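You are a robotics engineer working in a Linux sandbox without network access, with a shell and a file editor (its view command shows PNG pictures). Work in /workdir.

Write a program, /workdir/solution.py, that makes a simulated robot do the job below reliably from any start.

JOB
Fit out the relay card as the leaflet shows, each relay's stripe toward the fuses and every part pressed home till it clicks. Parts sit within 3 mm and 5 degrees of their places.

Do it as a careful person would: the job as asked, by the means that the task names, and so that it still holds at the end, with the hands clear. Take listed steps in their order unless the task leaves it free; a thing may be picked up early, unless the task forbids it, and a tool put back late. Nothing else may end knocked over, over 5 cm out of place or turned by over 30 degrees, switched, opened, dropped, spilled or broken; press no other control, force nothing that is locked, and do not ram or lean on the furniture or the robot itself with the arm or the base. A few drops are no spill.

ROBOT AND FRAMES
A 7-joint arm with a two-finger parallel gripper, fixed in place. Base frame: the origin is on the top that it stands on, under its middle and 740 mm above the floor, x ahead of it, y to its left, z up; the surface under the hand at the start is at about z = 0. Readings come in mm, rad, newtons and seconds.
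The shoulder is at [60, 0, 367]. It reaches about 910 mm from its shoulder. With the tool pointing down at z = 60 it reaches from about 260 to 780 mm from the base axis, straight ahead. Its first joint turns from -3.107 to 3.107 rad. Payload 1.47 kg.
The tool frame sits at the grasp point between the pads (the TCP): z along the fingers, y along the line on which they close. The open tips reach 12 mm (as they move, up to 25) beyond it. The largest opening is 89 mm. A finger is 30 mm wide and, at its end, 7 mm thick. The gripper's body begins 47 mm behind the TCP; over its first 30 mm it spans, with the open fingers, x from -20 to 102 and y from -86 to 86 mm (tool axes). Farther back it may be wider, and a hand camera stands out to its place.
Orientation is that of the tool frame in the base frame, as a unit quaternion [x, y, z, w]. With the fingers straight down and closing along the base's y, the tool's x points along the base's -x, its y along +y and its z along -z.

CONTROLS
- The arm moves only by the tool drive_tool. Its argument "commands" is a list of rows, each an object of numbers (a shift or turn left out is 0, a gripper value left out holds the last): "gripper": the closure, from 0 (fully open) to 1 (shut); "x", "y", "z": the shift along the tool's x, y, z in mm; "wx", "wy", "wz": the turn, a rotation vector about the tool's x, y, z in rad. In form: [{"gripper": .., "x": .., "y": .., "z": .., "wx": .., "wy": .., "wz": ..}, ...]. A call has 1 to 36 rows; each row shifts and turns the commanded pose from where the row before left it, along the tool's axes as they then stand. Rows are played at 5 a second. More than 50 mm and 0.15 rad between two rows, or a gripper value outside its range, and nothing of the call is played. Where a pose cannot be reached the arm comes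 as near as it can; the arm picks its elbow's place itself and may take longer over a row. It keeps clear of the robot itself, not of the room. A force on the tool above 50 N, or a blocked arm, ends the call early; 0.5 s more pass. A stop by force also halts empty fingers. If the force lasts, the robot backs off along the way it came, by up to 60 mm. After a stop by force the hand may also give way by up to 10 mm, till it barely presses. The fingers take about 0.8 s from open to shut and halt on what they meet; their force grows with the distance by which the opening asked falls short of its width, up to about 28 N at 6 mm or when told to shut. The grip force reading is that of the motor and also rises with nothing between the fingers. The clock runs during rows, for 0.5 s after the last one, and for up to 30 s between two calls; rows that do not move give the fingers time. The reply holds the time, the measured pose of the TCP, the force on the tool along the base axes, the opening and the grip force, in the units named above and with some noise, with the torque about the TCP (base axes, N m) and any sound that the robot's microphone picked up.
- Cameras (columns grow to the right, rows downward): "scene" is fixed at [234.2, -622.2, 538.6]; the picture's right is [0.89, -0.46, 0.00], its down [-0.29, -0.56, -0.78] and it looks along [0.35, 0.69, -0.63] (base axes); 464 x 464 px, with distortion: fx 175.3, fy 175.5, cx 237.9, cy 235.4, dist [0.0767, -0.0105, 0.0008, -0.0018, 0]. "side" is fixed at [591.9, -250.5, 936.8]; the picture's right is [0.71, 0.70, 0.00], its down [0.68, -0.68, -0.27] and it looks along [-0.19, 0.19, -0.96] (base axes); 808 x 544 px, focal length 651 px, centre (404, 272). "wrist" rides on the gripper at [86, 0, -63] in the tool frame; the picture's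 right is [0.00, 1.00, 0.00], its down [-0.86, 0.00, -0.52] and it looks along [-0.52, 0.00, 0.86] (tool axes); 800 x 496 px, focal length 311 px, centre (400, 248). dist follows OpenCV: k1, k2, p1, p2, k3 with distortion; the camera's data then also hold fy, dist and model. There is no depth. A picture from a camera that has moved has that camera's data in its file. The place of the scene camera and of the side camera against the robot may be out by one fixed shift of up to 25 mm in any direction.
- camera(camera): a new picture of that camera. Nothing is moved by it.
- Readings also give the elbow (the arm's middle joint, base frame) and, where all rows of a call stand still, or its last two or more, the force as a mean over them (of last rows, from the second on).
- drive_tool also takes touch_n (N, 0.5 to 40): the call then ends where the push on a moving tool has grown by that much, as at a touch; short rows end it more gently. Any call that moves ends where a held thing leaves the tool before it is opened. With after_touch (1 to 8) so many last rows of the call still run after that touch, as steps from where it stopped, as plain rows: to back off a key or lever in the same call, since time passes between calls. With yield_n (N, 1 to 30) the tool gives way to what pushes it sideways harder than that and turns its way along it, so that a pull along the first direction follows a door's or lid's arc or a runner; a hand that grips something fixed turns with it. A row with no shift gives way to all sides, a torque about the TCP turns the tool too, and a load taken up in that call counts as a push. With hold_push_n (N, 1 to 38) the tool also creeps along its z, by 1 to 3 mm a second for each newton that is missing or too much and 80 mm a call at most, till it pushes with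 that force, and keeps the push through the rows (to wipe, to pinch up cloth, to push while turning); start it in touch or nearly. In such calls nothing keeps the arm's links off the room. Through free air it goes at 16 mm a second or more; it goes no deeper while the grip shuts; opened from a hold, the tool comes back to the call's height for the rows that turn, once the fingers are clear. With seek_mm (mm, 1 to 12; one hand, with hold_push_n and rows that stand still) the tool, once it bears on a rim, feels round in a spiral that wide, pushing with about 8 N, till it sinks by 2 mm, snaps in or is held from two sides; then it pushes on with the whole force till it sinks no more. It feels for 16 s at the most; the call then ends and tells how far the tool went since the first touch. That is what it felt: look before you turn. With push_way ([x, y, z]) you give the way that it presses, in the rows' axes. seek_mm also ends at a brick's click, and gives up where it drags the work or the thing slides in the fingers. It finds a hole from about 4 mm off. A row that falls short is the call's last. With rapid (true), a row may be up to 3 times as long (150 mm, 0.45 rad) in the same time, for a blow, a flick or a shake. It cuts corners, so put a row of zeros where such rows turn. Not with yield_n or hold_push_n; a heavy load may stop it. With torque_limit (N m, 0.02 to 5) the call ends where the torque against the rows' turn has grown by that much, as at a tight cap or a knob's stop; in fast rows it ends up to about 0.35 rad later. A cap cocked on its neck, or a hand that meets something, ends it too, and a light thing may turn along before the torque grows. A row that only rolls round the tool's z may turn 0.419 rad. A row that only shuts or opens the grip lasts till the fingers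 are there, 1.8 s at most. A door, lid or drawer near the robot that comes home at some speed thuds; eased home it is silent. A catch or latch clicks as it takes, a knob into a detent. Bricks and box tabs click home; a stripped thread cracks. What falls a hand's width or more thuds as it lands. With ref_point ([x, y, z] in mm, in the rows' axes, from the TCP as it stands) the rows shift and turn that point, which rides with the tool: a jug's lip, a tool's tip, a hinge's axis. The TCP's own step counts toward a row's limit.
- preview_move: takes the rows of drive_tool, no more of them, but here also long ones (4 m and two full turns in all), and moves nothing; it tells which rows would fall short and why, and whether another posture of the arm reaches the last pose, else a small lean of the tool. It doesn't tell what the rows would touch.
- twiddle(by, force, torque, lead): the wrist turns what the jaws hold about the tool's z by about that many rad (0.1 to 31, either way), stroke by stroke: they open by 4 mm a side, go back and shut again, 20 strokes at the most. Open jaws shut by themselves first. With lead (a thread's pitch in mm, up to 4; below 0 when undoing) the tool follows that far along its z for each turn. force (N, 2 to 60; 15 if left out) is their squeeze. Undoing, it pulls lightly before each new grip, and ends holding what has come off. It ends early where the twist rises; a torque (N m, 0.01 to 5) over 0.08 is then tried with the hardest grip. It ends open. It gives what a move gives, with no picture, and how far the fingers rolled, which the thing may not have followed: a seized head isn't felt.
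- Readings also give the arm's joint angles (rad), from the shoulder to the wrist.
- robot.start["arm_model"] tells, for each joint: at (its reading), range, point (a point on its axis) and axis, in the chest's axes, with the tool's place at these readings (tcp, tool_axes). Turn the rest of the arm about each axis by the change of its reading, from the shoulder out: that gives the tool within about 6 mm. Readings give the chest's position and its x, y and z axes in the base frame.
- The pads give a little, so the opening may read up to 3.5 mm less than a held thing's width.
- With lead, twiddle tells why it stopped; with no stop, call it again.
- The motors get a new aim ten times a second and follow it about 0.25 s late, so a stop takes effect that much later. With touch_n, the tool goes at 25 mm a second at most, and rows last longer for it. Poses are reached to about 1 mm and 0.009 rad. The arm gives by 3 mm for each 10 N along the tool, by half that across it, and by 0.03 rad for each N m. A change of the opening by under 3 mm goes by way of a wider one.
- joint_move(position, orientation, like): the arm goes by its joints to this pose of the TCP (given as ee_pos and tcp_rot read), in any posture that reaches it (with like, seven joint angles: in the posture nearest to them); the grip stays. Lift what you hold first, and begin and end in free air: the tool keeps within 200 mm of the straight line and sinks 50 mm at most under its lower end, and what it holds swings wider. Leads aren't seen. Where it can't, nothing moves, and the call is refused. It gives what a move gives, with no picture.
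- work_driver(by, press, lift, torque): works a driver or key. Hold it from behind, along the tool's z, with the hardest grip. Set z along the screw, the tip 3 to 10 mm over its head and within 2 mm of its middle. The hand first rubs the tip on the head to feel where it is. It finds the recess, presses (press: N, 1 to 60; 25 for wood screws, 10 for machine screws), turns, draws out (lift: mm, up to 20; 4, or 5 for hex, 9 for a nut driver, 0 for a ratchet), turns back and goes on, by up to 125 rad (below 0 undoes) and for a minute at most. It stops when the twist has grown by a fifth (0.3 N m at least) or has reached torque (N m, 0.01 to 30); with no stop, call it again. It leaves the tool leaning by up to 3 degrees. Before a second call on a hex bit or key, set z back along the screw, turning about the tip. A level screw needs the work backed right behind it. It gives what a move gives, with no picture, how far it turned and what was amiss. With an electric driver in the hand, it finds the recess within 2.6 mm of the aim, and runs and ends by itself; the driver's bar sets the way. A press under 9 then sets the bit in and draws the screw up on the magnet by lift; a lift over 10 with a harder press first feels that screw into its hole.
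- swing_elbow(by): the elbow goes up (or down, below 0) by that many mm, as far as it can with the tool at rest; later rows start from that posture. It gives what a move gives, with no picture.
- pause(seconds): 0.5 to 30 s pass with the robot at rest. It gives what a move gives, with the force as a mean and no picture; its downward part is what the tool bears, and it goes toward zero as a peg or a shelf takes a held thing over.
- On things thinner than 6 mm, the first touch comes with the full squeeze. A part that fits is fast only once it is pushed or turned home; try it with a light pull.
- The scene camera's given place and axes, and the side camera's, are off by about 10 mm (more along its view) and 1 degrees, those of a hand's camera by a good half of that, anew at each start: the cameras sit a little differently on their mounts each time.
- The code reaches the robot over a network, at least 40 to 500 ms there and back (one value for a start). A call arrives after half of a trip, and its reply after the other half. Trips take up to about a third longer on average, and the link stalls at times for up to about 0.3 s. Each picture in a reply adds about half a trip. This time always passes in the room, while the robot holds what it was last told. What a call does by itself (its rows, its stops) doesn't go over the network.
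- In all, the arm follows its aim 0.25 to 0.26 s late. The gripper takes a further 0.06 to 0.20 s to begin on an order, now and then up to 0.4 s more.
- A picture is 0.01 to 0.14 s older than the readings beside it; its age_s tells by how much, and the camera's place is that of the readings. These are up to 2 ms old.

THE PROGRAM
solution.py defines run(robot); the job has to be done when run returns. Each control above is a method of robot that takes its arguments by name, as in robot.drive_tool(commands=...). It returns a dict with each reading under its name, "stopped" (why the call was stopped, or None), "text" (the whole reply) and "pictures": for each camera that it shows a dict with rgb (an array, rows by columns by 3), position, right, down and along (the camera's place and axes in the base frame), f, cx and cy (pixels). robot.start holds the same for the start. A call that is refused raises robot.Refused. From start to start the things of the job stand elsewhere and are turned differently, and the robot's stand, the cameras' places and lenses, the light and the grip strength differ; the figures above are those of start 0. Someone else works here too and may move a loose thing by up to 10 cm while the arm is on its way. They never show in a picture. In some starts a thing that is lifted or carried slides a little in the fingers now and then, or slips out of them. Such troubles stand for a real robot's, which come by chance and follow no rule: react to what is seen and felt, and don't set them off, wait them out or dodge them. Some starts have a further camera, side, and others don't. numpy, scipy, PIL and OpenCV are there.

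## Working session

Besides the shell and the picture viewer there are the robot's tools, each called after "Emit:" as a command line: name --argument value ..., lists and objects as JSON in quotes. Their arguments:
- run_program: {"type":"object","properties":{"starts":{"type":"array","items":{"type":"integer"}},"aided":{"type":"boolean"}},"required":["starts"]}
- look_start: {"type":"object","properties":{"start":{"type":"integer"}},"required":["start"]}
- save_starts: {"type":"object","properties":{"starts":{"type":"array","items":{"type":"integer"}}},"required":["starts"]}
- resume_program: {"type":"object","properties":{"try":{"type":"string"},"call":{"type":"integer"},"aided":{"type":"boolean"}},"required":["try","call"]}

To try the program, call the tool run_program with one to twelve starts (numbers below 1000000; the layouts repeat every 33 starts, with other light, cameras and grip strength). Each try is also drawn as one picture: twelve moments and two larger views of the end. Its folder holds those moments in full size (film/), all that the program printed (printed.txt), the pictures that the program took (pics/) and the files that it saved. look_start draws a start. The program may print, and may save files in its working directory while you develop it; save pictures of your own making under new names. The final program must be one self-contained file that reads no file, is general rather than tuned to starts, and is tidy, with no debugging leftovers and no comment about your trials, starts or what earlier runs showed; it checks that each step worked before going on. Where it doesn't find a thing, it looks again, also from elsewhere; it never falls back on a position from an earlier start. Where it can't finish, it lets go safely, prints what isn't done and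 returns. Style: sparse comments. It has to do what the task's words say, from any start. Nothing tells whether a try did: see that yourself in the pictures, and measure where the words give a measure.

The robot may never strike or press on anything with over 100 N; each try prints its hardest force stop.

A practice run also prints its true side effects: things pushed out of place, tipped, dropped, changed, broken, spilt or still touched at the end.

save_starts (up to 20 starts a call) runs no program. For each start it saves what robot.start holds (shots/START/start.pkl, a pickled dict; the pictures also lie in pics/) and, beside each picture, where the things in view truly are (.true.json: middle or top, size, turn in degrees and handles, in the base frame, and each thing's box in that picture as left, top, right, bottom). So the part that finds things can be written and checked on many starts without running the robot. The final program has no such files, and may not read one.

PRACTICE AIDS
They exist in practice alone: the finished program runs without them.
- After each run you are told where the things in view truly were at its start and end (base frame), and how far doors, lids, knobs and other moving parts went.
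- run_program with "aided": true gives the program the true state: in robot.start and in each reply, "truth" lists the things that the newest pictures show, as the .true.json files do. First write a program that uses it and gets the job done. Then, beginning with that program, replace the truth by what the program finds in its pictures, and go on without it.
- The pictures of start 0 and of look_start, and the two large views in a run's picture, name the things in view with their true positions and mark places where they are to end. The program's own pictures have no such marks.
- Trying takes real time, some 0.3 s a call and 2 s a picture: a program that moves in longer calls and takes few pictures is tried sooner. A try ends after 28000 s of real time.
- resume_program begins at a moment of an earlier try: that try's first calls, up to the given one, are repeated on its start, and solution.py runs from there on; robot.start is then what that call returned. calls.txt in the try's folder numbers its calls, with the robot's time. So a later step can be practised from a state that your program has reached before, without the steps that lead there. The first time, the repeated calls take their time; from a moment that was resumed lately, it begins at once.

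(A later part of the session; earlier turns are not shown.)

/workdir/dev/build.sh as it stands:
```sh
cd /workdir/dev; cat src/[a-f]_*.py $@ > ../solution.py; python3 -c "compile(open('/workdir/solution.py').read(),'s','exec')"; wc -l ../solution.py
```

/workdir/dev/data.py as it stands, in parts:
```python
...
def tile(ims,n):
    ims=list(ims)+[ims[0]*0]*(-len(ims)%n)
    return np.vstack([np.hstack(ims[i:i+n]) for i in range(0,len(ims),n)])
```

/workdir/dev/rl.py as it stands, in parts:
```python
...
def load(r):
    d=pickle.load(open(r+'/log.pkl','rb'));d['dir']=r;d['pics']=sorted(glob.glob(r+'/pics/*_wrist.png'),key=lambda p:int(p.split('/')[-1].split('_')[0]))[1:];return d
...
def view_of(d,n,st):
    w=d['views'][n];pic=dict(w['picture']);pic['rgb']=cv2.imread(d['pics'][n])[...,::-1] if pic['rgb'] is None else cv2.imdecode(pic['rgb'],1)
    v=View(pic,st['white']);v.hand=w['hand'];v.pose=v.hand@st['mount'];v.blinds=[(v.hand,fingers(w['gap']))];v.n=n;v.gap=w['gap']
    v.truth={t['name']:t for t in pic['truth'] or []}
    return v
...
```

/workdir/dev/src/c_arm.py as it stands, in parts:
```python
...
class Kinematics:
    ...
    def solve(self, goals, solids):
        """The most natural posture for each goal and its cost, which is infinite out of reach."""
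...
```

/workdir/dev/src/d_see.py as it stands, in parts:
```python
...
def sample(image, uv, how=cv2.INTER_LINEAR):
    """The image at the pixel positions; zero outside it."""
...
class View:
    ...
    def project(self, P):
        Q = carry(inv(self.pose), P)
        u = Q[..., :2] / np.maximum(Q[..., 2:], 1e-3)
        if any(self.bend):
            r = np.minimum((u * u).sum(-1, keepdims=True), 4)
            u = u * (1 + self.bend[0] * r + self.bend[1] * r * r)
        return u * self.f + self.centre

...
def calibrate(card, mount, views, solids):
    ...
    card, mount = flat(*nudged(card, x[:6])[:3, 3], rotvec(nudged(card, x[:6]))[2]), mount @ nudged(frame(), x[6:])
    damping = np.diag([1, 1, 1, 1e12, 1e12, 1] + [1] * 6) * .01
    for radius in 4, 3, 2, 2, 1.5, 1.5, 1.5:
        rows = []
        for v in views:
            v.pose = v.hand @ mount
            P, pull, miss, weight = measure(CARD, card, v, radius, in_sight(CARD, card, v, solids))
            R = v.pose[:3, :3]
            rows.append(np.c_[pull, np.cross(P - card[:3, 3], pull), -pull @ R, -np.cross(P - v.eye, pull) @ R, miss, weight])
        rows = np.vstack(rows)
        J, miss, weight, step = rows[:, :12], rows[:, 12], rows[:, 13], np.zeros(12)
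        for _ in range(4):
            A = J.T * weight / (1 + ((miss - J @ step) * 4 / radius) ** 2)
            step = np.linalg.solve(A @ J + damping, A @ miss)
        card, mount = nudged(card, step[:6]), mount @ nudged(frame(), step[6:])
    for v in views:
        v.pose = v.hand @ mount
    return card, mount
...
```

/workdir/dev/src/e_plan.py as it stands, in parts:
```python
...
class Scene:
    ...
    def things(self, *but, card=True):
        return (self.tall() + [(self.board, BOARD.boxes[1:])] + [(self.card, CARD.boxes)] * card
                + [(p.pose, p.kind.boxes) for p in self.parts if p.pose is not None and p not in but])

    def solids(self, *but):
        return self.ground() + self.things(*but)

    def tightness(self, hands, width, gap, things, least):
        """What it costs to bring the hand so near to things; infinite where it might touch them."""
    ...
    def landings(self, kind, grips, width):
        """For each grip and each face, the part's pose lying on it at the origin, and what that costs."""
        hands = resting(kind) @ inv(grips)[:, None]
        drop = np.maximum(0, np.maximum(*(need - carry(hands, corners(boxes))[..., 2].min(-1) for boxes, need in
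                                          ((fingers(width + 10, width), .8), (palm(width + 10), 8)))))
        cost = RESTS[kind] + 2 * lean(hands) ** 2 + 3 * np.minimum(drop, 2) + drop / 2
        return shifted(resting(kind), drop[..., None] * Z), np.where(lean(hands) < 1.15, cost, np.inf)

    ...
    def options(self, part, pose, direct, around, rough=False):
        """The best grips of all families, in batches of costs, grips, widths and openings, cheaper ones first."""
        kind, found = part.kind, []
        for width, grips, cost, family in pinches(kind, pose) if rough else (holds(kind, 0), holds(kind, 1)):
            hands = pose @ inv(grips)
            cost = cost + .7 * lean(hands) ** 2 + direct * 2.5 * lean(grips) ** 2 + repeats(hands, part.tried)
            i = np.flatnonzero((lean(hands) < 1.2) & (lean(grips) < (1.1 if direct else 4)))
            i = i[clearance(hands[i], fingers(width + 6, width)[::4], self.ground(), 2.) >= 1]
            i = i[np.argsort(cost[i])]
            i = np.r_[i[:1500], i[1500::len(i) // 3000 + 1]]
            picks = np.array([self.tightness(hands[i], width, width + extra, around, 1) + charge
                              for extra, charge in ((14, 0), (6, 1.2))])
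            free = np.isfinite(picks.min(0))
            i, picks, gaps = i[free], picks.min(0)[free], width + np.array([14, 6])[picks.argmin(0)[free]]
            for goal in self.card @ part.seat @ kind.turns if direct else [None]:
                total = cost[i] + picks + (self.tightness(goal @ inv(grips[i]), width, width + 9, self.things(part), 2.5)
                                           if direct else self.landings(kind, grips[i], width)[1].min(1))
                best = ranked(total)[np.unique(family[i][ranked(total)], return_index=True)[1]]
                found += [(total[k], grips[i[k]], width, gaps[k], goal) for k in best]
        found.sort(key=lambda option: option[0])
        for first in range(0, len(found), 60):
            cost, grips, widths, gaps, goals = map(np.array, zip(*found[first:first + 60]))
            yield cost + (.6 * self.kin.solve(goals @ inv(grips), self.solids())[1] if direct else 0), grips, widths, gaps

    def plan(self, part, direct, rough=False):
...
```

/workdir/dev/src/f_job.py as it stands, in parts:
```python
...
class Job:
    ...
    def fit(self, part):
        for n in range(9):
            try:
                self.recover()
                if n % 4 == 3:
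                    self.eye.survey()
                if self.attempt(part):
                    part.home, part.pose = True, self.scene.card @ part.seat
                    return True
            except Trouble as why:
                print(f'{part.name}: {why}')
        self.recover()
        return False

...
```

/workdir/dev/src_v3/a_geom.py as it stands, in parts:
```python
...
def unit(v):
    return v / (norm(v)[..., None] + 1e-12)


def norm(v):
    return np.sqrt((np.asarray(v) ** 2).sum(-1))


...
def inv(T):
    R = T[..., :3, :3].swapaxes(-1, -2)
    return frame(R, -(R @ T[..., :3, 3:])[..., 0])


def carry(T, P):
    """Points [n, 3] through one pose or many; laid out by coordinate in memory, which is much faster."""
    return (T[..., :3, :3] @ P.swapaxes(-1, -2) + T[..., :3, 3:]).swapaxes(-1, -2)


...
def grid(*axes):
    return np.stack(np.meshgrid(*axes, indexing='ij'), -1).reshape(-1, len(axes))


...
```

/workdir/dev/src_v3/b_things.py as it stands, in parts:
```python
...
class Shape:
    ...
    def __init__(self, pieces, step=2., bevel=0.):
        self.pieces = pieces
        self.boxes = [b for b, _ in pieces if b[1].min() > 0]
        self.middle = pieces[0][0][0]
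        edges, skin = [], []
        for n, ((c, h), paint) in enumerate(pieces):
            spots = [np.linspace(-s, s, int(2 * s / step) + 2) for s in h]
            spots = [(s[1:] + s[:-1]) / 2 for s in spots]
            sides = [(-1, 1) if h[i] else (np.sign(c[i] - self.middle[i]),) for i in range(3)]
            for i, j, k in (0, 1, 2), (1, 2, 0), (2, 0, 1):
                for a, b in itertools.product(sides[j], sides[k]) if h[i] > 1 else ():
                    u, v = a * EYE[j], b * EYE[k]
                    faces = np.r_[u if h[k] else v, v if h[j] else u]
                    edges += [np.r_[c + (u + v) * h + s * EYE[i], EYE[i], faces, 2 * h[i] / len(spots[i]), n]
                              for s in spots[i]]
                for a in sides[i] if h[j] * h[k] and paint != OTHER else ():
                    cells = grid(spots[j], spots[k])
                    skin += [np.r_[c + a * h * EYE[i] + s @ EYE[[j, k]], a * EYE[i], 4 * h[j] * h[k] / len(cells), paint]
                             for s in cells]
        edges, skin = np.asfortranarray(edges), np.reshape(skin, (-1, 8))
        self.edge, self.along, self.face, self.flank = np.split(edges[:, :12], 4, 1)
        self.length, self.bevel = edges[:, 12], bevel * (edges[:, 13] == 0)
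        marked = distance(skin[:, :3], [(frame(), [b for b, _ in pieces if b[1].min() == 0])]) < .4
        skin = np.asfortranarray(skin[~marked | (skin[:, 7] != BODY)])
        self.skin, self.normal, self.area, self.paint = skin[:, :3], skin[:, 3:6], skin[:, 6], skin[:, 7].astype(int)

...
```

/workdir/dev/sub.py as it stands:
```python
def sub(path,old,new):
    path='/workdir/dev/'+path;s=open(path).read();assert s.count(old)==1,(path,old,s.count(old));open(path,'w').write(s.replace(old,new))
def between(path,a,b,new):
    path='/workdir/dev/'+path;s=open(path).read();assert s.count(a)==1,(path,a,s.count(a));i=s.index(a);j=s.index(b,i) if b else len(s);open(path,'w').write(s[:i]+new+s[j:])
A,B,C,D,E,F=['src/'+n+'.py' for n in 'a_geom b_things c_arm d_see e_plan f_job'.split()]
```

```bash
cd /workdir/dev && python3 - <<'E'
exec(open('/workdir/dev/sub.py').read())
sub(B,"""                    skin += [np.r_[c + a * h * EYE[i] + s @ EYE[[j, k]], a * EYE[i], 4 * h[j] * h[k] / len(cells), paint]
                             for s in cells]""","""                    area = 4 * h[j] * h[k] / len(cells)
                    skin += [np.r_[c + a * h * EYE[i] + s @ EYE[[j, k]], a * EYE[i], area, paint] for s in cells]""")
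sub(D,"""            rows.append(np.c_[pull, np.cross(P - card[:3, 3], pull), -pull @ R, -np.cross(P - v.eye, pull) @ R, miss, weight])""",
"""            rows.append(np.c_[pull, np.cross(P - card[:3, 3], pull), -pull @ R, -np.cross(P - v.eye, pull) @ R,
                              miss, weight])""")
sub(E,"""                total = cost[i] + picks + (self.tightness(goal @ inv(grips[i]), width, width + 9, self.things(part), 2.5)
                                           if direct else self.landings(kind, grips[i], width)[1].min(1))
""","""                if direct:
                    puts = self.tightness(goal @ inv(grips[i]), width, width + 9, self.things(part), 2.5)
                else:
                    puts = self.landings(kind, grips[i], width)[1].min(1)
                total = cost[i] + picks + puts
""")
sub(E,"""            yield cost + (.6 * self.kin.solve(goals @ inv(grips), self.solids())[1] if direct else 0), grips, widths, gaps
""","""            effort = self.kin.solve(goals @ inv(grips), self.solids())[1] if direct else 0
            yield cost + .6 * effort, grips, widths, gaps
""")
sub(F,"""            except Trouble as why:
                print(f'{part.name}: {why}')""","""            except (Trouble, ValueError) as why:
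                print(f'{part.name}: {why}')""")
sub(F,"""    except Trouble as why:
        print(f'Stopped: {why}.')
    with contextlib.suppress(Trouble):""","""    except (Trouble, ValueError) as why:
        print(f'Stopped: {why}.')
    with contextlib.suppress(Trouble, ValueError):""")
E
sh build.sh x_debug.py; python3 lint.py; awk 'length>120{print FILENAME": "FNR": "length}' src/*.py; cat t_leaf.py | head -40; ls ../shots | tr '\n' ' '; ls ../shots/5 ../shots/5/pics; cat ../shots/5/pics/000_side.true.json | head -c 1500
```

```text
1714 ../solution.py
exec(open('lib.py').read())
cal=pickle.load(open('cal.pkl','rb'));ims=[]
for r in runs()[:12]:
    d=load(r);V,m0=mkviews(d);card,mount=cal[r];V=V[:12]
    for v in V: v.pose=v.hand@mount
    tr={}
    for v in V: tr.update(v.truth)
    x=at(inv(card),tr['relay card leaflet']['centre'])[0]
    L=card@flat(x,203,0,0)@SLOPE
    g=grid(np.arange(303,0,-1.),[0],np.arange(-210,210.))[:,[2,1,0]];P=carry(L,g)
    v=max(V,key=lambda v:v.shows(P[::50]).mean()*abs(unit(v.eye-P.mean(0))@L[:3,1])/norm(v.eye-P.mean(0)))
    ims.append(np.clip(sample(v.rgb,v.project(P)).reshape(303,420,3)[...,::-1],0,255).astype(np.uint8))
cv2.imwrite('a.jpg',tile(ims,4))
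0 1 10 100 101 11 12 1234 123456 13 14 15 16 17 18 19 2 20 20001 21 22 23 24 25 26 27 28 29 3 30 31 32 33 34 4 5 5000 500000 54321 6 7 700001 777 8 9 99999 999999 ../shots/5:
pics
start.pkl

../shots/5/pics:
000_scene.json
000_scene.png
000_scene.true.json
000_side.json
000_side.png
000_side.true.json
000_wrist.json
000_wrist.png
000_wrist.true.json
{"time_s": 0.0, "things": [{"name": "orange relay", "centre": [189.0, 302.0, 27.0], "size": [28.0, 28.0, 36.0], "yaw": -144.0, "tilt": 0, "foot_top_z": [9.0, 45.0], "box": [384, 156, 401, 177]}, {"name": "blue relay", "centre": [330.0, 422.0, 27.0], "size": [28.0, 28.0, 36.0], "yaw": 110.0, "tilt": 0, "foot_top_z": [9.0, 45.0], "box": [457, 189, 476, 210]}, {"name": "white relay", "centre": [158.0, 467.0, 18.0], "size": [28.0, 28.0, 36.0], "yaw": 146.0, "tilt": 0, "foot_top_z": [0.0, 36.0], "box": [446, 127, 461, 146]}, {"name": "red fuse", "centre": [669.0, 208.0, 14.0], "size": [9.0, 29.0, 33.0], "yaw": -146.0, "tilt": 90, "foot_top_z": [9.0, 18.0], "box": [425, 373, 445, 391]}, {"name": "yellow fuse", "centre": [806.0, 269.0, 5.0], "size": [9.0, 29.0, 33.0], "yaw": -41.0, "tilt": 90, "foot_top_z": [0.0, 9.0], "box": [484, 430, 503, 453]}, {"name": "green fuse", "centre": [638.0, 307.0, 14.0], "size": [9.0, 29.0, 33.0], "yaw": -25.0, "tilt": 90, "foot_top_z": [9.0, 18.0], "box": [466, 340, 484, 360]}, {"name": "short terminal block", "centre": [389.0, 441.0, 22.0], "size": [15.0, 24.0, 26.0], "yaw": -36.0, "tilt": 0, "foot_top_z": [9.0, 35.0], "box": [479, 214, 492, 227]}, {"name": "long terminal block", "centre": [638.0, 415.0, 22.0], "size": [15.0, 34.0, 26.0], "yaw": -103.0, "tilt": 0, "foot_top_z": [9.0, 35.0], "box": [520, 319, 533, 338]}, {"name": "relay card", "centre": [430.0, 275.0, 25.0], "size": [226.0, 136.0, 32.0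], "yaw": 0.0, "tilt": 0, "foot_top_z": [9.0, 41.
```

Emit:
run_program --starts '[142,145,150,152,156,157,158,159,160,161]' --aided true

```text
start 142: the program ran to its end; ended at 864 s after 447 calls; force stops 0; side effects: none; picture: runs/019_start142/film.png
truly, at the start (base frame, mm): orange relay middle [305.0, 346.0, 27.0], turned 4.0 degrees; blue relay middle [365.0, 395.0, 27.0], turned -123.0 degrees; white relay middle [123.0, 377.0, 18.0], turned -167.0 degrees; red fuse middle [720.0, 307.0, 14.0], turned -167.0 degrees; yellow fuse middle [533.0, 334.0, 14.0], turned 63.0 degrees; green fuse middle [632.0, 146.0, 14.0], turned 167.0 degrees; short terminal block middle [675.0, 95.0, 13.0], turned -18.0 degrees; long terminal block middle [519.0, 124.0, 22.0], turned 157.0 degrees; relay card middle [480.0, 225.0, 25.0], turned 0.0 degrees; relay card leaflet middle [494.0, 531.0, 133.0], turned 0.0 degrees; relay kit board middle [480.0, 260.0, 12.0], turned 0.0 degrees
truly, at the end (base frame, mm): orange relay middle [415.0, 256.0, 49.0], turned 0.0 degrees; blue relay middle [480.0, 256.0, 49.0], turned 0.0 degrees; white relay middle [545.0, 256.0, 49.0], turned 0.0 degrees; red fuse middle [398.0, 196.0, 46.0], turned 0.0 degrees; yellow fuse middle [434.0, 196.0, 46.0], turned 180.0 degrees; green fuse middle [470.0, 196.0, 46.0], turned 180.0 degrees; short terminal block middle [514.0, 196.0, 42.0], turned 0.0 degrees; long terminal block middle [558.0, 196.0, 42.0], turned 180.0 degrees; relay card middle [480.0, 225.0, 25.0], turned 0.0 degrees; relay kit board middle [480.0, 260.0, 12.0], turned 0.0 degrees; relay card leaflet middle [494.0, 531.0, 133.0], turned 0.0 degrees
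red fuse: it is no longer where it was
All parts are fitted.
calls 447 views 86 real 1286 cpu 189 MB 278

start 145: the program ran to its end; ended at 852 s after 482 calls; force stops 0; side effects: none; picture: runs/019_start145/film.png
truly, at the start (base frame, mm): orange relay middle [553.0, -405.0, 27.0], turned 82.0 degrees; blue relay middle [406.0, -375.0, 27.0], turned -166.0 degrees; white relay middle [627.0, -274.0, 27.0], turned -38.0 degrees; red fuse middle [119.0, -367.0, 5.0], turned -44.0 degrees; yellow fuse middle [310.0, -418.0, 14.0], turned -120.0 degrees; green fuse middle [488.0, -392.0, 14.0], turned 94.0 degrees; short terminal block middle [90.0, -267.0, 13.0], turned -113.0 degrees; long terminal block middle [253.0, -342.0, 22.0], turned 153.0 degrees; relay card middle [470.0, -275.0, 25.0], turned -180.0 degrees; relay kit board middle [470.0, -310.0, 12.0], turned -180.0 degrees; relay card leaflet middle [470.0, -575.0, 133.0], turned -180.0 degrees
truly, at the end (base frame, mm): orange relay middle [536.0, -306.0, 49.0], turned 180.0 degrees; blue relay middle [470.0, -306.0, 49.0], turned 180.0 degrees; white relay middle [405.0, -306.0, 49.0], turned 180.0 degrees; red fuse middle [552.0, -246.0, 46.0], turned 0.0 degrees; yellow fuse middle [516.0, -246.0, 46.0], turned 0.0 degrees; green fuse middle [480.0, -246.0, 46.0], turned 0.0 degrees; short terminal block middle [436.0, -246.0, 42.0], turned 0.0 degrees; long terminal block middle [392.0, -246.0, 42.0], turned 180.0 degrees; relay card middle [470.0, -275.0, 25.0], turned 180.0 degrees; relay kit board middle [470.0, -310.0, 12.0], turned -180.0 degrees; relay card leaflet middle [470.0, -575.0, 133.0], turned -180.0 degrees
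All parts are fitted.
calls 480 views 92 real 1337 cpu 183 MB 328

start 150: the program ran to its end; ended at 838 s after 498 calls; force stops 0; side effects: none; picture: runs/019_start150/film.png
truly, at the start (base frame, mm): orange relay middle [187.0, 253.0, 27.0], turned -27.0 degrees; blue relay middle [278.0, 178.0, 27.0], turned -62.0 degrees; white relay middle [542.0, 30.0, 27.0], turned -50.0 degrees; red fuse middle [549.0, -124.0, 14.0], turned 74.0 degrees; yellow fuse middle [616.0, -202.0, 5.0], turned -132.0 degrees; green fuse middle [528.0, -2.0, 14.0], turned -133.0 degrees; short terminal block middle [643.0, -119.0, 22.0], turned -130.0 degrees; long terminal block middle [359.0, -236.0, 13.0], turned 64.0 degrees; relay card leaflet middle [548.0, 271.0, 133.0], turned -46.0 degrees; relay kit board middle [382.0, 57.0, 12.0], turned -45.0 degrees; relay card middle [357.0, 32.0, 25.0], turned -45.0 degrees
truly, at the end (base frame, mm): orange relay middle [333.0, 100.0, 49.0], turned -45.0 degrees; blue relay middle [379.0, 54.0, 49.0], turned -45.0 degrees; white relay middle [425.0, 8.0, 49.0], turned -45.0 degrees; red fuse middle [279.0, 69.0, 46.0], turned 135.0 degrees; yellow fuse middle [304.0, 44.0, 46.0], turned 135.0 degrees; green fuse middle [330.0, 19.0, 46.0], turned 135.0 degrees; short terminal block middle [361.0, -12.0, 42.0], turned -46.0 degrees; long terminal block middle [392.0, -44.0, 42.0], turned -45.0 degrees; relay card middle [357.0, 32.0, 25.0], turned -45.0 degrees; relay kit board middle [382.0, 57.0, 12.0], turned -45.0 degrees; relay card leaflet middle [548.0, 271.0, 133.0], turned -46.0 degrees
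blue relay: the grip missed it
All parts are fitted.
calls 496 views 90 real 1280 cpu 162 MB 270

start 152: the program ran to its end; ended at 809 s after 425 calls; force stops 0; side effects: none; picture: runs/019_start152/film.png
truly, at the start (base frame, mm): orange relay middle [346.0, 141.0, 27.0], turned -150.0 degrees; blue relay middle [457.0, 51.0, 27.0], turned -19.0 degrees; white relay middle [284.0, 27.0, 27.0], turned 62.0 degrees; red fuse middle [612.0, -82.0, 14.0], turned 13.0 degrees; yellow fuse middle [530.0, -13.0, 14.0], turned 43.0 degrees; green fuse middle [715.0, -193.0, 14.0], turned 107.0 degrees; short terminal block middle [571.0, -175.0, 22.0], turned 152.0 degrees; long terminal block middle [669.0, -121.0, 22.0], turned -111.0 degrees; relay card leaflet middle [701.0, 45.0, 133.0], turned -45.0 degrees; relay kit board middle [453.0, -85.0, 12.0], turned -45.0 degrees; relay card middle [428.0, -110.0, 25.0], turned -45.0 degrees
truly, at the end (base frame, mm): orange relay middle [404.0, -42.0, 49.0], turned -45.0 degrees; blue relay middle [450.0, -88.0, 49.0], turned -45.0 degrees; white relay middle [496.0, -134.0, 49.0], turned -45.0 degrees; red fuse middle [349.0, -72.0, 46.0], turned 135.0 degrees; yellow fuse middle [375.0, -98.0, 46.0], turned 135.0 degrees; green fuse middle [401.0, -123.0, 46.0], turned 135.0 degrees; short terminal block middle [431.0, -155.0, 42.0], turned 135.0 degrees; long terminal block middle [463.0, -185.0, 42.0], turned 136.0 degrees; relay card middle [428.0, -110.0, 25.0], turned -45.0 degrees; relay kit board middle [453.0, -85.0, 12.0], turned -45.0 degrees; relay card leaflet middle [701.0, 45.0, 133.0], turned -45.0 degrees
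All parts are fitted.
calls 425 views 79 real 1230 cpu 145 MB 273

start 156: the program ran to its end; ended at 774 s after 412 calls; force stops 0; side effects: none; picture: runs/019_start156/film.png
truly, at the start (base frame, mm): orange relay middle [70.0, 317.0, 27.0], turned -128.0 degrees; blue relay middle [312.0, 461.0, 18.0], turned -3.0 degrees; white relay middle [101.0, 434.0, 27.0], turned 148.0 degrees; red fuse middle [474.0, 435.0, 14.0], turned -178.0 degrees; yellow fuse middle [736.0, 327.0, 5.0], turned -124.0 degrees; green fuse middle [693.0, 299.0, 14.0], turned 37.0 degrees; short terminal block middle [628.0, 303.0, 22.0], turned -157.0 degrees; long terminal block middle [390.0, 420.0, 22.0], turned 173.0 degrees; relay card leaflet middle [380.0, 575.0, 133.0], turned 0.0 degrees; relay card middle [380.0, 275.0, 25.0], turned 0.0 degrees; relay kit board middle [380.0, 310.0, 12.0], turned 0.0 degrees
truly, at the end (base frame, mm): orange relay middle [315.0, 306.0, 49.0], turned 0.0 degrees; blue relay middle [380.0, 306.0, 49.0], turned 0.0 degrees; white relay middle [445.0, 306.0, 49.0], turned 0.0 degrees; red fuse middle [298.0, 246.0, 46.0], turned 180.0 degrees; yellow fuse middle [334.0, 247.0, 46.0], turned 0.0 degrees; green fuse middle [370.0, 246.0, 46.0], turned 180.0 degrees; short terminal block middle [414.0, 246.0, 42.0], turned 180.0 degrees; long terminal block middle [458.0, 246.0, 42.0], turned 180.0 degrees; relay card middle [380.0, 275.0, 25.0], turned 0.0 degrees; relay kit board middle [380.0, 310.0, 12.0], turned 0.0 degrees; relay card leaflet middle [380.0, 575.0, 133.0], turned 0.0 degrees
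All parts are fitted.
calls 412 views 80 real 1175 cpu 139 MB 271

start 157: the program ran to its end; ended at 961 s after 481 calls; force stops 0; side effects: none; picture: runs/019_start157/film.png
truly, at the start (base frame, mm): orange relay middle [254.0, 30.0, 27.0], turned -173.0 degrees; blue relay middle [278.0, 252.0, 14.0], turned 22.0 degrees; white relay middle [417.0, 137.0, 27.0], turned -18.0 degrees; red fuse middle [651.0, -389.0, 5.0], turned 58.0 degrees; yellow fuse middle [549.0, 14.0, 14.0], turned -115.0 degrees; green fuse middle [550.0, -48.0, 14.0], turned 20.0 degrees; short terminal block middle [574.0, -242.0, 22.0], turned -171.0 degrees; long terminal block middle [415.0, -421.0, 13.0], turned -129.0 degrees; relay card middle [428.0, -110.0, 25.0], turned -45.0 degrees; relay kit board middle [453.0, -85.0, 12.0], turned -45.0 degrees
truly, at the end (base frame, mm): orange relay middle [404.0, -42.0, 49.0], turned -45.0 degrees; blue relay middle [450.0, -88.0, 49.0], turned -45.0 degrees; white relay middle [496.0, -134.0, 49.0], turned -45.0 degrees; red fuse middle [350.0, -72.0, 46.0], turned -45.0 degrees; yellow fuse middle [375.0, -98.0, 46.0], turned 135.0 degrees; green fuse middle [401.0, -123.0, 46.0], turned 135.0 degrees; short terminal block middle [432.0, -154.0, 42.0], turned -45.0 degrees; long terminal block middle [463.0, -186.0, 42.0], turned 135.0 degrees; relay card middle [428.0, -110.0, 25.0], turned -45.0 degrees; relay kit board middle [453.0, -85.0, 12.0], turned -45.0 degrees; relay card leaflet middle [640.0, 102.0, 133.0], turned -45.0 degrees
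All parts are fitted.
calls 479 views 86 real 1342 cpu 152 MB 274

start 158: the program ran to its end; ended at 649 s after 370 calls; force stops 0; side effects: none; picture: runs/019_start158/film.png
truly, at the start (base frame, mm): orange relay middle [322.0, 194.0, 27.0], turned 149.0 degrees; blue relay middle [171.0, 290.0, 27.0], turned -53.0 degrees; white relay middle [249.0, 381.0, 27.0], turned -126.0 degrees; red fuse middle [591.0, 125.0, 14.0], turned 111.0 degrees; yellow fuse middle [619.0, 395.0, 14.0], turned -65.0 degrees; green fuse middle [691.0, 362.0, 14.0], turned -86.0 degrees; short terminal block middle [786.0, 198.0, 22.0], turned 152.0 degrees; long terminal block middle [524.0, 372.0, 22.0], turned 39.0 degrees; relay card middle [480.0, 225.0, 25.0], turned 0.0 degrees; relay kit board middle [480.0, 260.0, 12.0], turned 0.0 degrees
truly, at the end (base frame, mm): orange relay middle [416.0, 256.0, 49.0], turned 0.0 degrees; blue relay middle [480.0, 256.0, 49.0], turned 0.0 degrees; white relay middle [545.0, 256.0, 49.0], turned 0.0 degrees; red fuse middle [398.0, 196.0, 46.0], turned 0.0 degrees; yellow fuse middle [434.0, 196.0, 46.0], turned 180.0 degrees; green fuse middle [470.0, 196.0, 46.0], turned 180.0 degrees; short terminal block middle [514.0, 196.0, 42.0], turned 0.0 degrees; long terminal block middle [558.0, 196.0, 42.0], turned 0.0 degrees; relay card middle [480.0, 225.0, 25.0], turned 0.0 degrees; relay kit board middle [480.0, 260.0, 12.0], turned 0.0 degrees; relay card leaflet middle [481.0, 525.0, 133.0], turned 1.0 degrees
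All parts are fitted.
calls 369 views 74 real 1036 cpu 125 MB 275

start 159: the program ran to its end; ended at 811 s after 440 calls; force stops 0; side effects: none; picture: runs/019_start159/film.png
truly, at the start (base frame, mm): orange relay middle [384.0, -68.0, 27.0], turned -174.0 degrees; blue relay middle [387.0, -119.0, 27.0], turned 128.0 degrees; white relay middle [434.0, 52.0, 27.0], turned -11.0 degrees; red fuse middle [303.0, -577.0, 5.0], turned -111.0 degrees; yellow fuse middle [370.0, -338.0, 14.0], turned -146.0 degrees; green fuse middle [180.0, -401.0, 14.0], turned -12.0 degrees; short terminal block middle [247.0, -630.0, 13.0], turned 26.0 degrees; long terminal block middle [401.0, -549.0, 22.0], turned -147.0 degrees; relay card leaflet middle [572.0, -163.0, 133.0], turned -91.0 degrees; relay card middle [275.0, -230.0, 25.0], turned -90.0 degrees; relay kit board middle [310.0, -230.0, 12.0], turned -90.0 degrees
truly, at the end (base frame, mm): orange relay middle [305.0, -165.0, 50.0], turned -90.0 degrees; blue relay middle [306.0, -230.0, 49.0], turned -90.0 degrees; white relay middle [306.0, -295.0, 49.0], turned -90.0 degrees; red fuse middle [246.0, -148.0, 46.0], turned 90.0 degrees; yellow fuse middle [246.0, -184.0, 46.0], turned 90.0 degrees; green fuse middle [246.0, -220.0, 46.0], turned 90.0 degrees; short terminal block middle [246.0, -264.0, 42.0], turned -90.0 degrees; long terminal block middle [246.0, -308.0, 42.0], turned 90.0 degrees; relay card middle [275.0, -230.0, 25.0], turned -90.0 degrees; relay kit board middle [310.0, -230.0, 12.0], turned -90.0 degrees; relay card leaflet middle [572.0, -163.0, 133.0], turned -91.0 degrees
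All parts are fitted.
calls 439 views 81 real 1195 cpu 153 MB 282

start 160: the program ran to its end; ended at 908 s after 515 calls; force stops 0; side effects: none; picture: runs/019_start160/film.png
truly, at the start (base frame, mm): orange relay middle [295.0, -137.0, 27.0], turned 35.0 degrees; blue relay middle [434.0, -129.0, 27.0], turned -57.0 degrees; white relay middle [446.0, 18.0, 18.0], turned 97.0 degrees; red fuse middle [292.0, -630.0, 14.0], turned -72.0 degrees; yellow fuse middle [147.0, -548.0, 5.0], turned 129.0 degrees; green fuse middle [178.0, -311.0, 14.0], turned -11.0 degrees; short terminal block middle [265.0, -729.0, 13.0], turned 28.0 degrees; long terminal block middle [199.0, -683.0, 17.0], turned -4.0 degrees; relay card leaflet middle [575.0, -317.0, 133.0], turned -91.0 degrees; relay card middle [275.0, -330.0, 25.0], turned -90.0 degrees; relay kit board middle [310.0, -330.0, 12.0], turned -90.0 degrees
truly, at the end (base frame, mm): orange relay middle [306.0, -265.0, 49.0], turned -90.0 degrees; blue relay middle [306.0, -330.0, 49.0], turned -90.0 degrees; white relay middle [306.0, -395.0, 49.0], turned -90.0 degrees; red fuse middle [246.0, -248.0, 46.0], turned 90.0 degrees; yellow fuse middle [246.0, -284.0, 46.0], turned 90.0 degrees; green fuse middle [246.0, -320.0, 46.0], turned 90.0 degrees; short terminal block middle [246.0, -364.0, 42.0], turned -90.0 degrees; long terminal block middle [246.0, -408.0, 42.0], turned -90.0 degrees; relay card middle [275.0, -330.0, 25.0], turned -90.0 degrees; relay kit board middle [310.0, -330.0, 12.0], turned -90.0 degrees; relay card leaflet middle [575.0, -317.0, 133.0], turned -91.0 degrees
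All parts are fitted.
calls 514 views 88 real 1324 cpu 155 MB 304

start 161: the program ran to its end; ended at 885 s after 465 calls; force stops 0; side effects: none; picture: runs/019_start161/film.png
truly, at the start (base frame, mm): orange relay middle [246.0, 75.0, 18.0], turned 121.0 degrees; blue relay middle [455.0, 6.0, 27.0], turned -7.0 degrees; white relay middle [606.0, -90.0, 27.0], turned -16.0 degrees; red fuse middle [660.0, -222.0, 14.0], turned -50.0 degrees; yellow fuse middle [801.0, -288.0, 14.0], turned 6.0 degrees; green fuse middle [607.0, -152.0, 14.0], turned 93.0 degrees; short terminal block middle [524.0, -450.0, 13.0], turned 172.0 degrees; long terminal block middle [664.0, -320.0, 22.0], turned 106.0 degrees; relay card middle [499.0, -180.0, 25.0], turned -45.0 degrees; relay kit board middle [523.0, -155.0, 12.0], turned -45.0 degrees; relay card leaflet middle [710.0, 32.0, 133.0], turned -45.0 degrees
truly, at the end (base frame, mm): orange relay middle [475.0, -113.0, 49.0], turned -45.0 degrees; blue relay middle [521.0, -158.0, 49.0], turned -45.0 degrees; white relay middle [567.0, -204.0, 49.0], turned -45.0 degrees; red fuse middle [420.0, -143.0, 46.0], turned -45.0 degrees; yellow fuse middle [446.0, -168.0, 46.0], turned 135.0 degrees; green fuse middle [471.0, -194.0, 46.0], turned 135.0 degrees; short terminal block middle [502.0, -225.0, 42.0], turned -45.0 degrees; long terminal block middle [534.0, -256.0, 42.0], turned -45.0 degrees; relay card middle [499.0, -180.0, 25.0], turned -45.0 degrees; relay kit board middle [523.0, -155.0, 12.0], turned -45.0 degrees; relay card leaflet middle [710.0, 32.0, 133.0], turned -45.0 degrees
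All parts are fitted.
calls 464 views 85 real 1300 cpu 154 MB 279
```

```bash
cd /workdir/runs; grep -n -m1 -A45 'insert  orange' 019_start159/trace.txt | cut -c1-200; for r in 019_*; do echo $r snaps $(grep -c -E 'snap$|HEARD' $r/trace.txt) thud $(grep -c thud $r/trace.txt) press $(grep -c '^ *press' $r/trace.txt) refused $(grep -c REFUSED $r/trace.txt) trouble $(grep -c '!! attempt' $r/trace.txt); done
```

```text
64:  insert  orange relay
65-   snap V16 call 70
66-   in_hand  orange T[ 4.8  0.  21.8] r[-119.3 -119.3   15.7] V16 -> T[ 3.9  0.1 20.9] r[-118.8 -118.9   16.6] 1s
67-    agreement 0.58
68-   follow_card  [V16] -> True 0s
69-   snap V17 call 72
70-   in_hand  orange T[ 4.8  0.  21.8] r[-119.3 -119.3   15.7] V17 -> T[ 4.5  0.1 20.4] r[-118.7 -118.7   16.9] 0s
71-    agreement 0.50
72-   follow_card  [V17] -> True 0s
73-   #73 drive n4 12 [ 307.  -166.8   87. ] F [ 0.5 -0.7  0.1] g 28.0 25.1  
74-   #74 drive n2 12 [ 306.9 -165.7   86.9] F [ 0.3  0.1 -0.1] g 28.0 24.7  
75-   #75 drive n13 9 [ 307.  -165.6   85.2] F [-0.6  0.   0.1] g 28.0 25.0 @3: touch 
76-   #76 drive n2  [ 306.2 -165.6   87.8] F [ 0.   0.8 -0.3] g 28.0 25.1  
77-   snap V18 call 78
78-   in_hand  orange T[ 4.8  0.  21.8] r[-119.3 -119.3   15.7] V18 -> T[ 5.   0.  20.1] r[-118.1 -118.    17.8] 0s
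79-    agreement 0.50
80-   follow_card  [V18] -> True 0s
81-   #79 drive n4 12 [ 305.8 -164.2   87.8] F [-0.1 -0.1 -1.7] g 28.0 24.4  
82-   #80 drive n2 12 [ 306.3 -166.1   87.8] F [ 1.1  0.5 -0.2] g 28.0 24.5  
83-   #81 drive n13 9 [ 307.6 -165.3   84.5] F [ 1.7  2.2 -1.1] g 28.0 25.3 @6: touch 
84-   #82 drive n2  [ 305.6 -165.9   87.5] F [-0.3  0.8 -0.7] g 28.0 24.8  
85-   snap V19 call 84
86-   in_hand  orange T[ 4.8  0.  21.8] r[-119.3 -119.3   15.7] V19 -> T[ 4.2 -0.1 21.2] r[-119.8 -119.5   14.8] 1s
87-    agreement 0.47
88-   follow_card  [V19] -> True 0s
89-   #85 drive n4 12 [ 302.8 -166.8   88.9] F [ 0.6 -1.  -0.1] g 28.0 24.5  
90-   #86 drive n2 12 [ 304.  -166.3   88.6] F [-0.1 -0.2 -0.4] g 28.0 24.6  
91-   #87 drive n13 9 [ 305.5 -165.1   80.7] F [ 0.3 -0.6 -0.8] g 28.0 24.7 @10: touch 
92-   drive_home  75.32 10.00
93-    #88 drive n14 19.8 [ 305.5 -165.2   76. ] F [1.8 1.6 0.3] g 28.0 25.0 @11: touch snap
94-   =drive_home -> True 5s
95-   let_go  37.00
96-    #89 drive n5  [ 304.5 -165.7   75.8] F [-0.3  0.4  0.3] g 36.8 0.1  
97-   snap V20 call 91
98-   likeness 0.84
99-  confirm  orange relay -> True 2s
100- =attempt -> True 120s
101- attempt  blue relay
102-  locate  blue relay
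103-   snap V21 call 96
104-   snap V22 call 99
105-   snap V23 call 102
106-   search  blue [ 386.9 -119.    32. ] [V21 V22 V23] .. -> [T[ 387.  -119.3   31.9] r[ -1.   -1.4 127.6] 0.88 0.61] 1s
107-   hunt  [V21 V22 V23] .. 0.62 2
108-  plan  blue relay True -> Plan c1.3 w28 g42 tilt15 at[ 4.   0.  21.9] way[-0. -0.  1.] 3s
109-  pick  blue relay Plan c1.3 w28 g42 tilt15 at[ 4.   0.  21.9] way[-0. -0.  1.]
019_start142 snaps 8 thud 0 press 0 refused 0 trouble 1
019_start145 snaps 8 thud 0 press 0 refused 2 trouble 0
019_start150 snaps 8 thud 0 press 0 refused 2 trouble 1
019_start152 snaps 8 thud 0 press 0 refused 0 trouble 0
019_start156 snaps 8 thud 0 press 0 refused 0 trouble 0
019_start157 snaps 8 thud 0 press 0 refused 2 trouble 0
019_start158 snaps 8 thud 0 press 0 refused 1 trouble 0
019_start159 snaps 8 thud 0 press 0 refused 1 trouble 0
019_start160 snaps 8 thud 0 press 0 refused 1 trouble 0
019_start161 snaps 8 thud 0 press 0 refused 1 trouble 0
```

View /workdir/runs/019_start159/film.png

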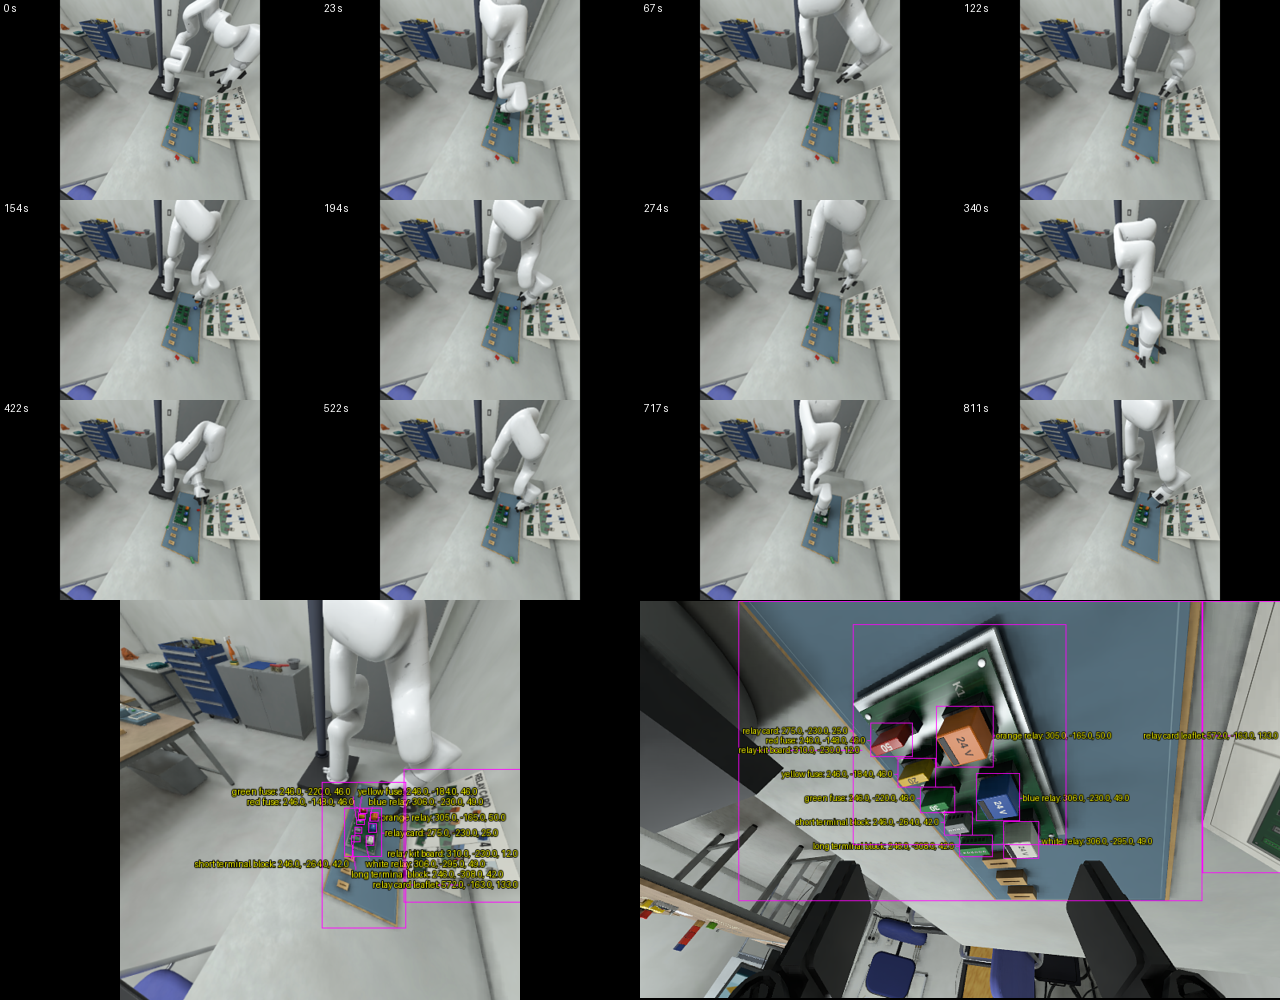

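```bash
cd /workdir/dev; cat rl.py; ls ../runs | tr '\n' ' '; ls ../runs/019_start159 ../runs/019_start159/pics | head -20; df -h /workdir | tail -1
```

```text
exec(open('/workdir/dev/lib.py').read())
def load(r):
    d=pickle.load(open(r+'/log.pkl','rb'));d['dir']=r;d['pics']=sorted(glob.glob(r+'/pics/*_wrist.png'),key=lambda p:int(p.split('/')[-1].split('_')[0]))[1:];return d
def scene_of(st,kin):
    S=Scene(kin,st['board'],10);S.card=st['card'];S.leaflet=st['leaflet']
    for p in S.parts: p.pose,p.home=st['parts'][p.name]
    return S
def view_of(d,n,st):
    w=d['views'][n];pic=dict(w['picture']);pic['rgb']=cv2.imread(d['pics'][n])[...,::-1] if pic['rgb'] is None else cv2.imdecode(pic['rgb'],1)
    v=View(pic,st['white']);v.hand=w['hand'];v.pose=v.hand@st['mount'];v.blinds=[(v.hand,fingers(w['gap']))];v.n=n;v.gap=w['gap']
    v.truth={t['name']:t for t in pic['truth'] or []}
    return v
KIND={s[0]:(s[1],s[2]) for s in STEPS}
002_start1 004_start0 005_start0 007_start0 008_start0 009_start0 010_start21 010_start27 010_start30 010_start4 011_start36 011_start37 011_start52 012_start67 012_start71 012_start74 012_start76 012_start81 012_start82 012_start83 012_start88 012_start94 012_start96 013_start0 013_start2 014_start0 015_start100 015_start102 015_start103 015_start104 015_start106 015_start114 015_start115 015_start118 015_start121 015_start129 015_start2 015_start99 016_start100 016_start102 016_start103 016_start104 016_start106 016_start115 016_start118 016_start121 016_start2 016_start99 017_start103 018_start138 018_start140 018_start141 018_start143 018_start144 018_start146 018_start149 018_start153 018_start155 018_start162 019_start142 019_start145 019_start150 019_start152 019_start156 019_start157 019_start158 019_start159 019_start160 019_start161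 ../runs/019_start159:
calls.txt
film
film.png
log.pkl
pics
printed.txt
solution.py
trace.txt

../runs/019_start159/pics:
000_scene.json
000_scene.png
000_side.json
000_side.png
000_wrist.json
000_wrist.png
005_wrist.json
005_wrist.png
009_wrist.json
/dev/vda        252G  4.5G   77G   6% /
```

```bash
cd /workdir/dev; cat > t_leaf2.py <<'E'
exec(open('rl.py').read())
ims=[];seen=set()
for r in sorted(glob.glob('../runs/01[5689]_*'),reverse=True):
    n=int(r.split('start')[1])
    if n%33 in seen or not os.path.exists(r+'/log.pkl'): continue
    d=load(r);st=d['end']
    if st is None or st['leaflet'] is None: print('no leaflet',r);continue
    L=st['leaflet']
    g=grid(np.arange(303,0,-1.),[0],np.arange(-210,210.))[:,[2,1,0]];P=carry(L,g)
    best=None
    for k,w in enumerate(d['views']):
        T=w['hand']@st['mount'];Q=carry(inv(T),P[::97]);uv=Q[:,:2]/np.maximum(Q[:,2:],1)*311+[400,248]
        sh=((uv>0)&(uv<[800,400])).all(1).mean()
        s=sh**2*abs(unit(T[:3,3]-P.mean(0))@L[:3,1])/norm(T[:3,3]-P.mean(0))
        if best is None or s>best[0]: best=s,k
    v=view_of(d,best[1],st);seen.add(n%33)
    im=np.clip(sample(v.rgb,v.project(P)).reshape(303,420,3)[...,::-1],0,255).astype(np.uint8).copy()
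    cv2.putText(im,'%d L%d'%(n,n%33),(5,20),0,.7,(0,0,255),2);ims.append(im)
print(sorted(set(range(33))-seen))
cv2.imwrite('a.jpg',tile(ims[:16],4));cv2.imwrite('b.jpg',tile(ims[16:],4))
E
sed -i '1a import os' t_leaf2.py; python3 t_leaf2.py
```

```text
[31, 32]
```

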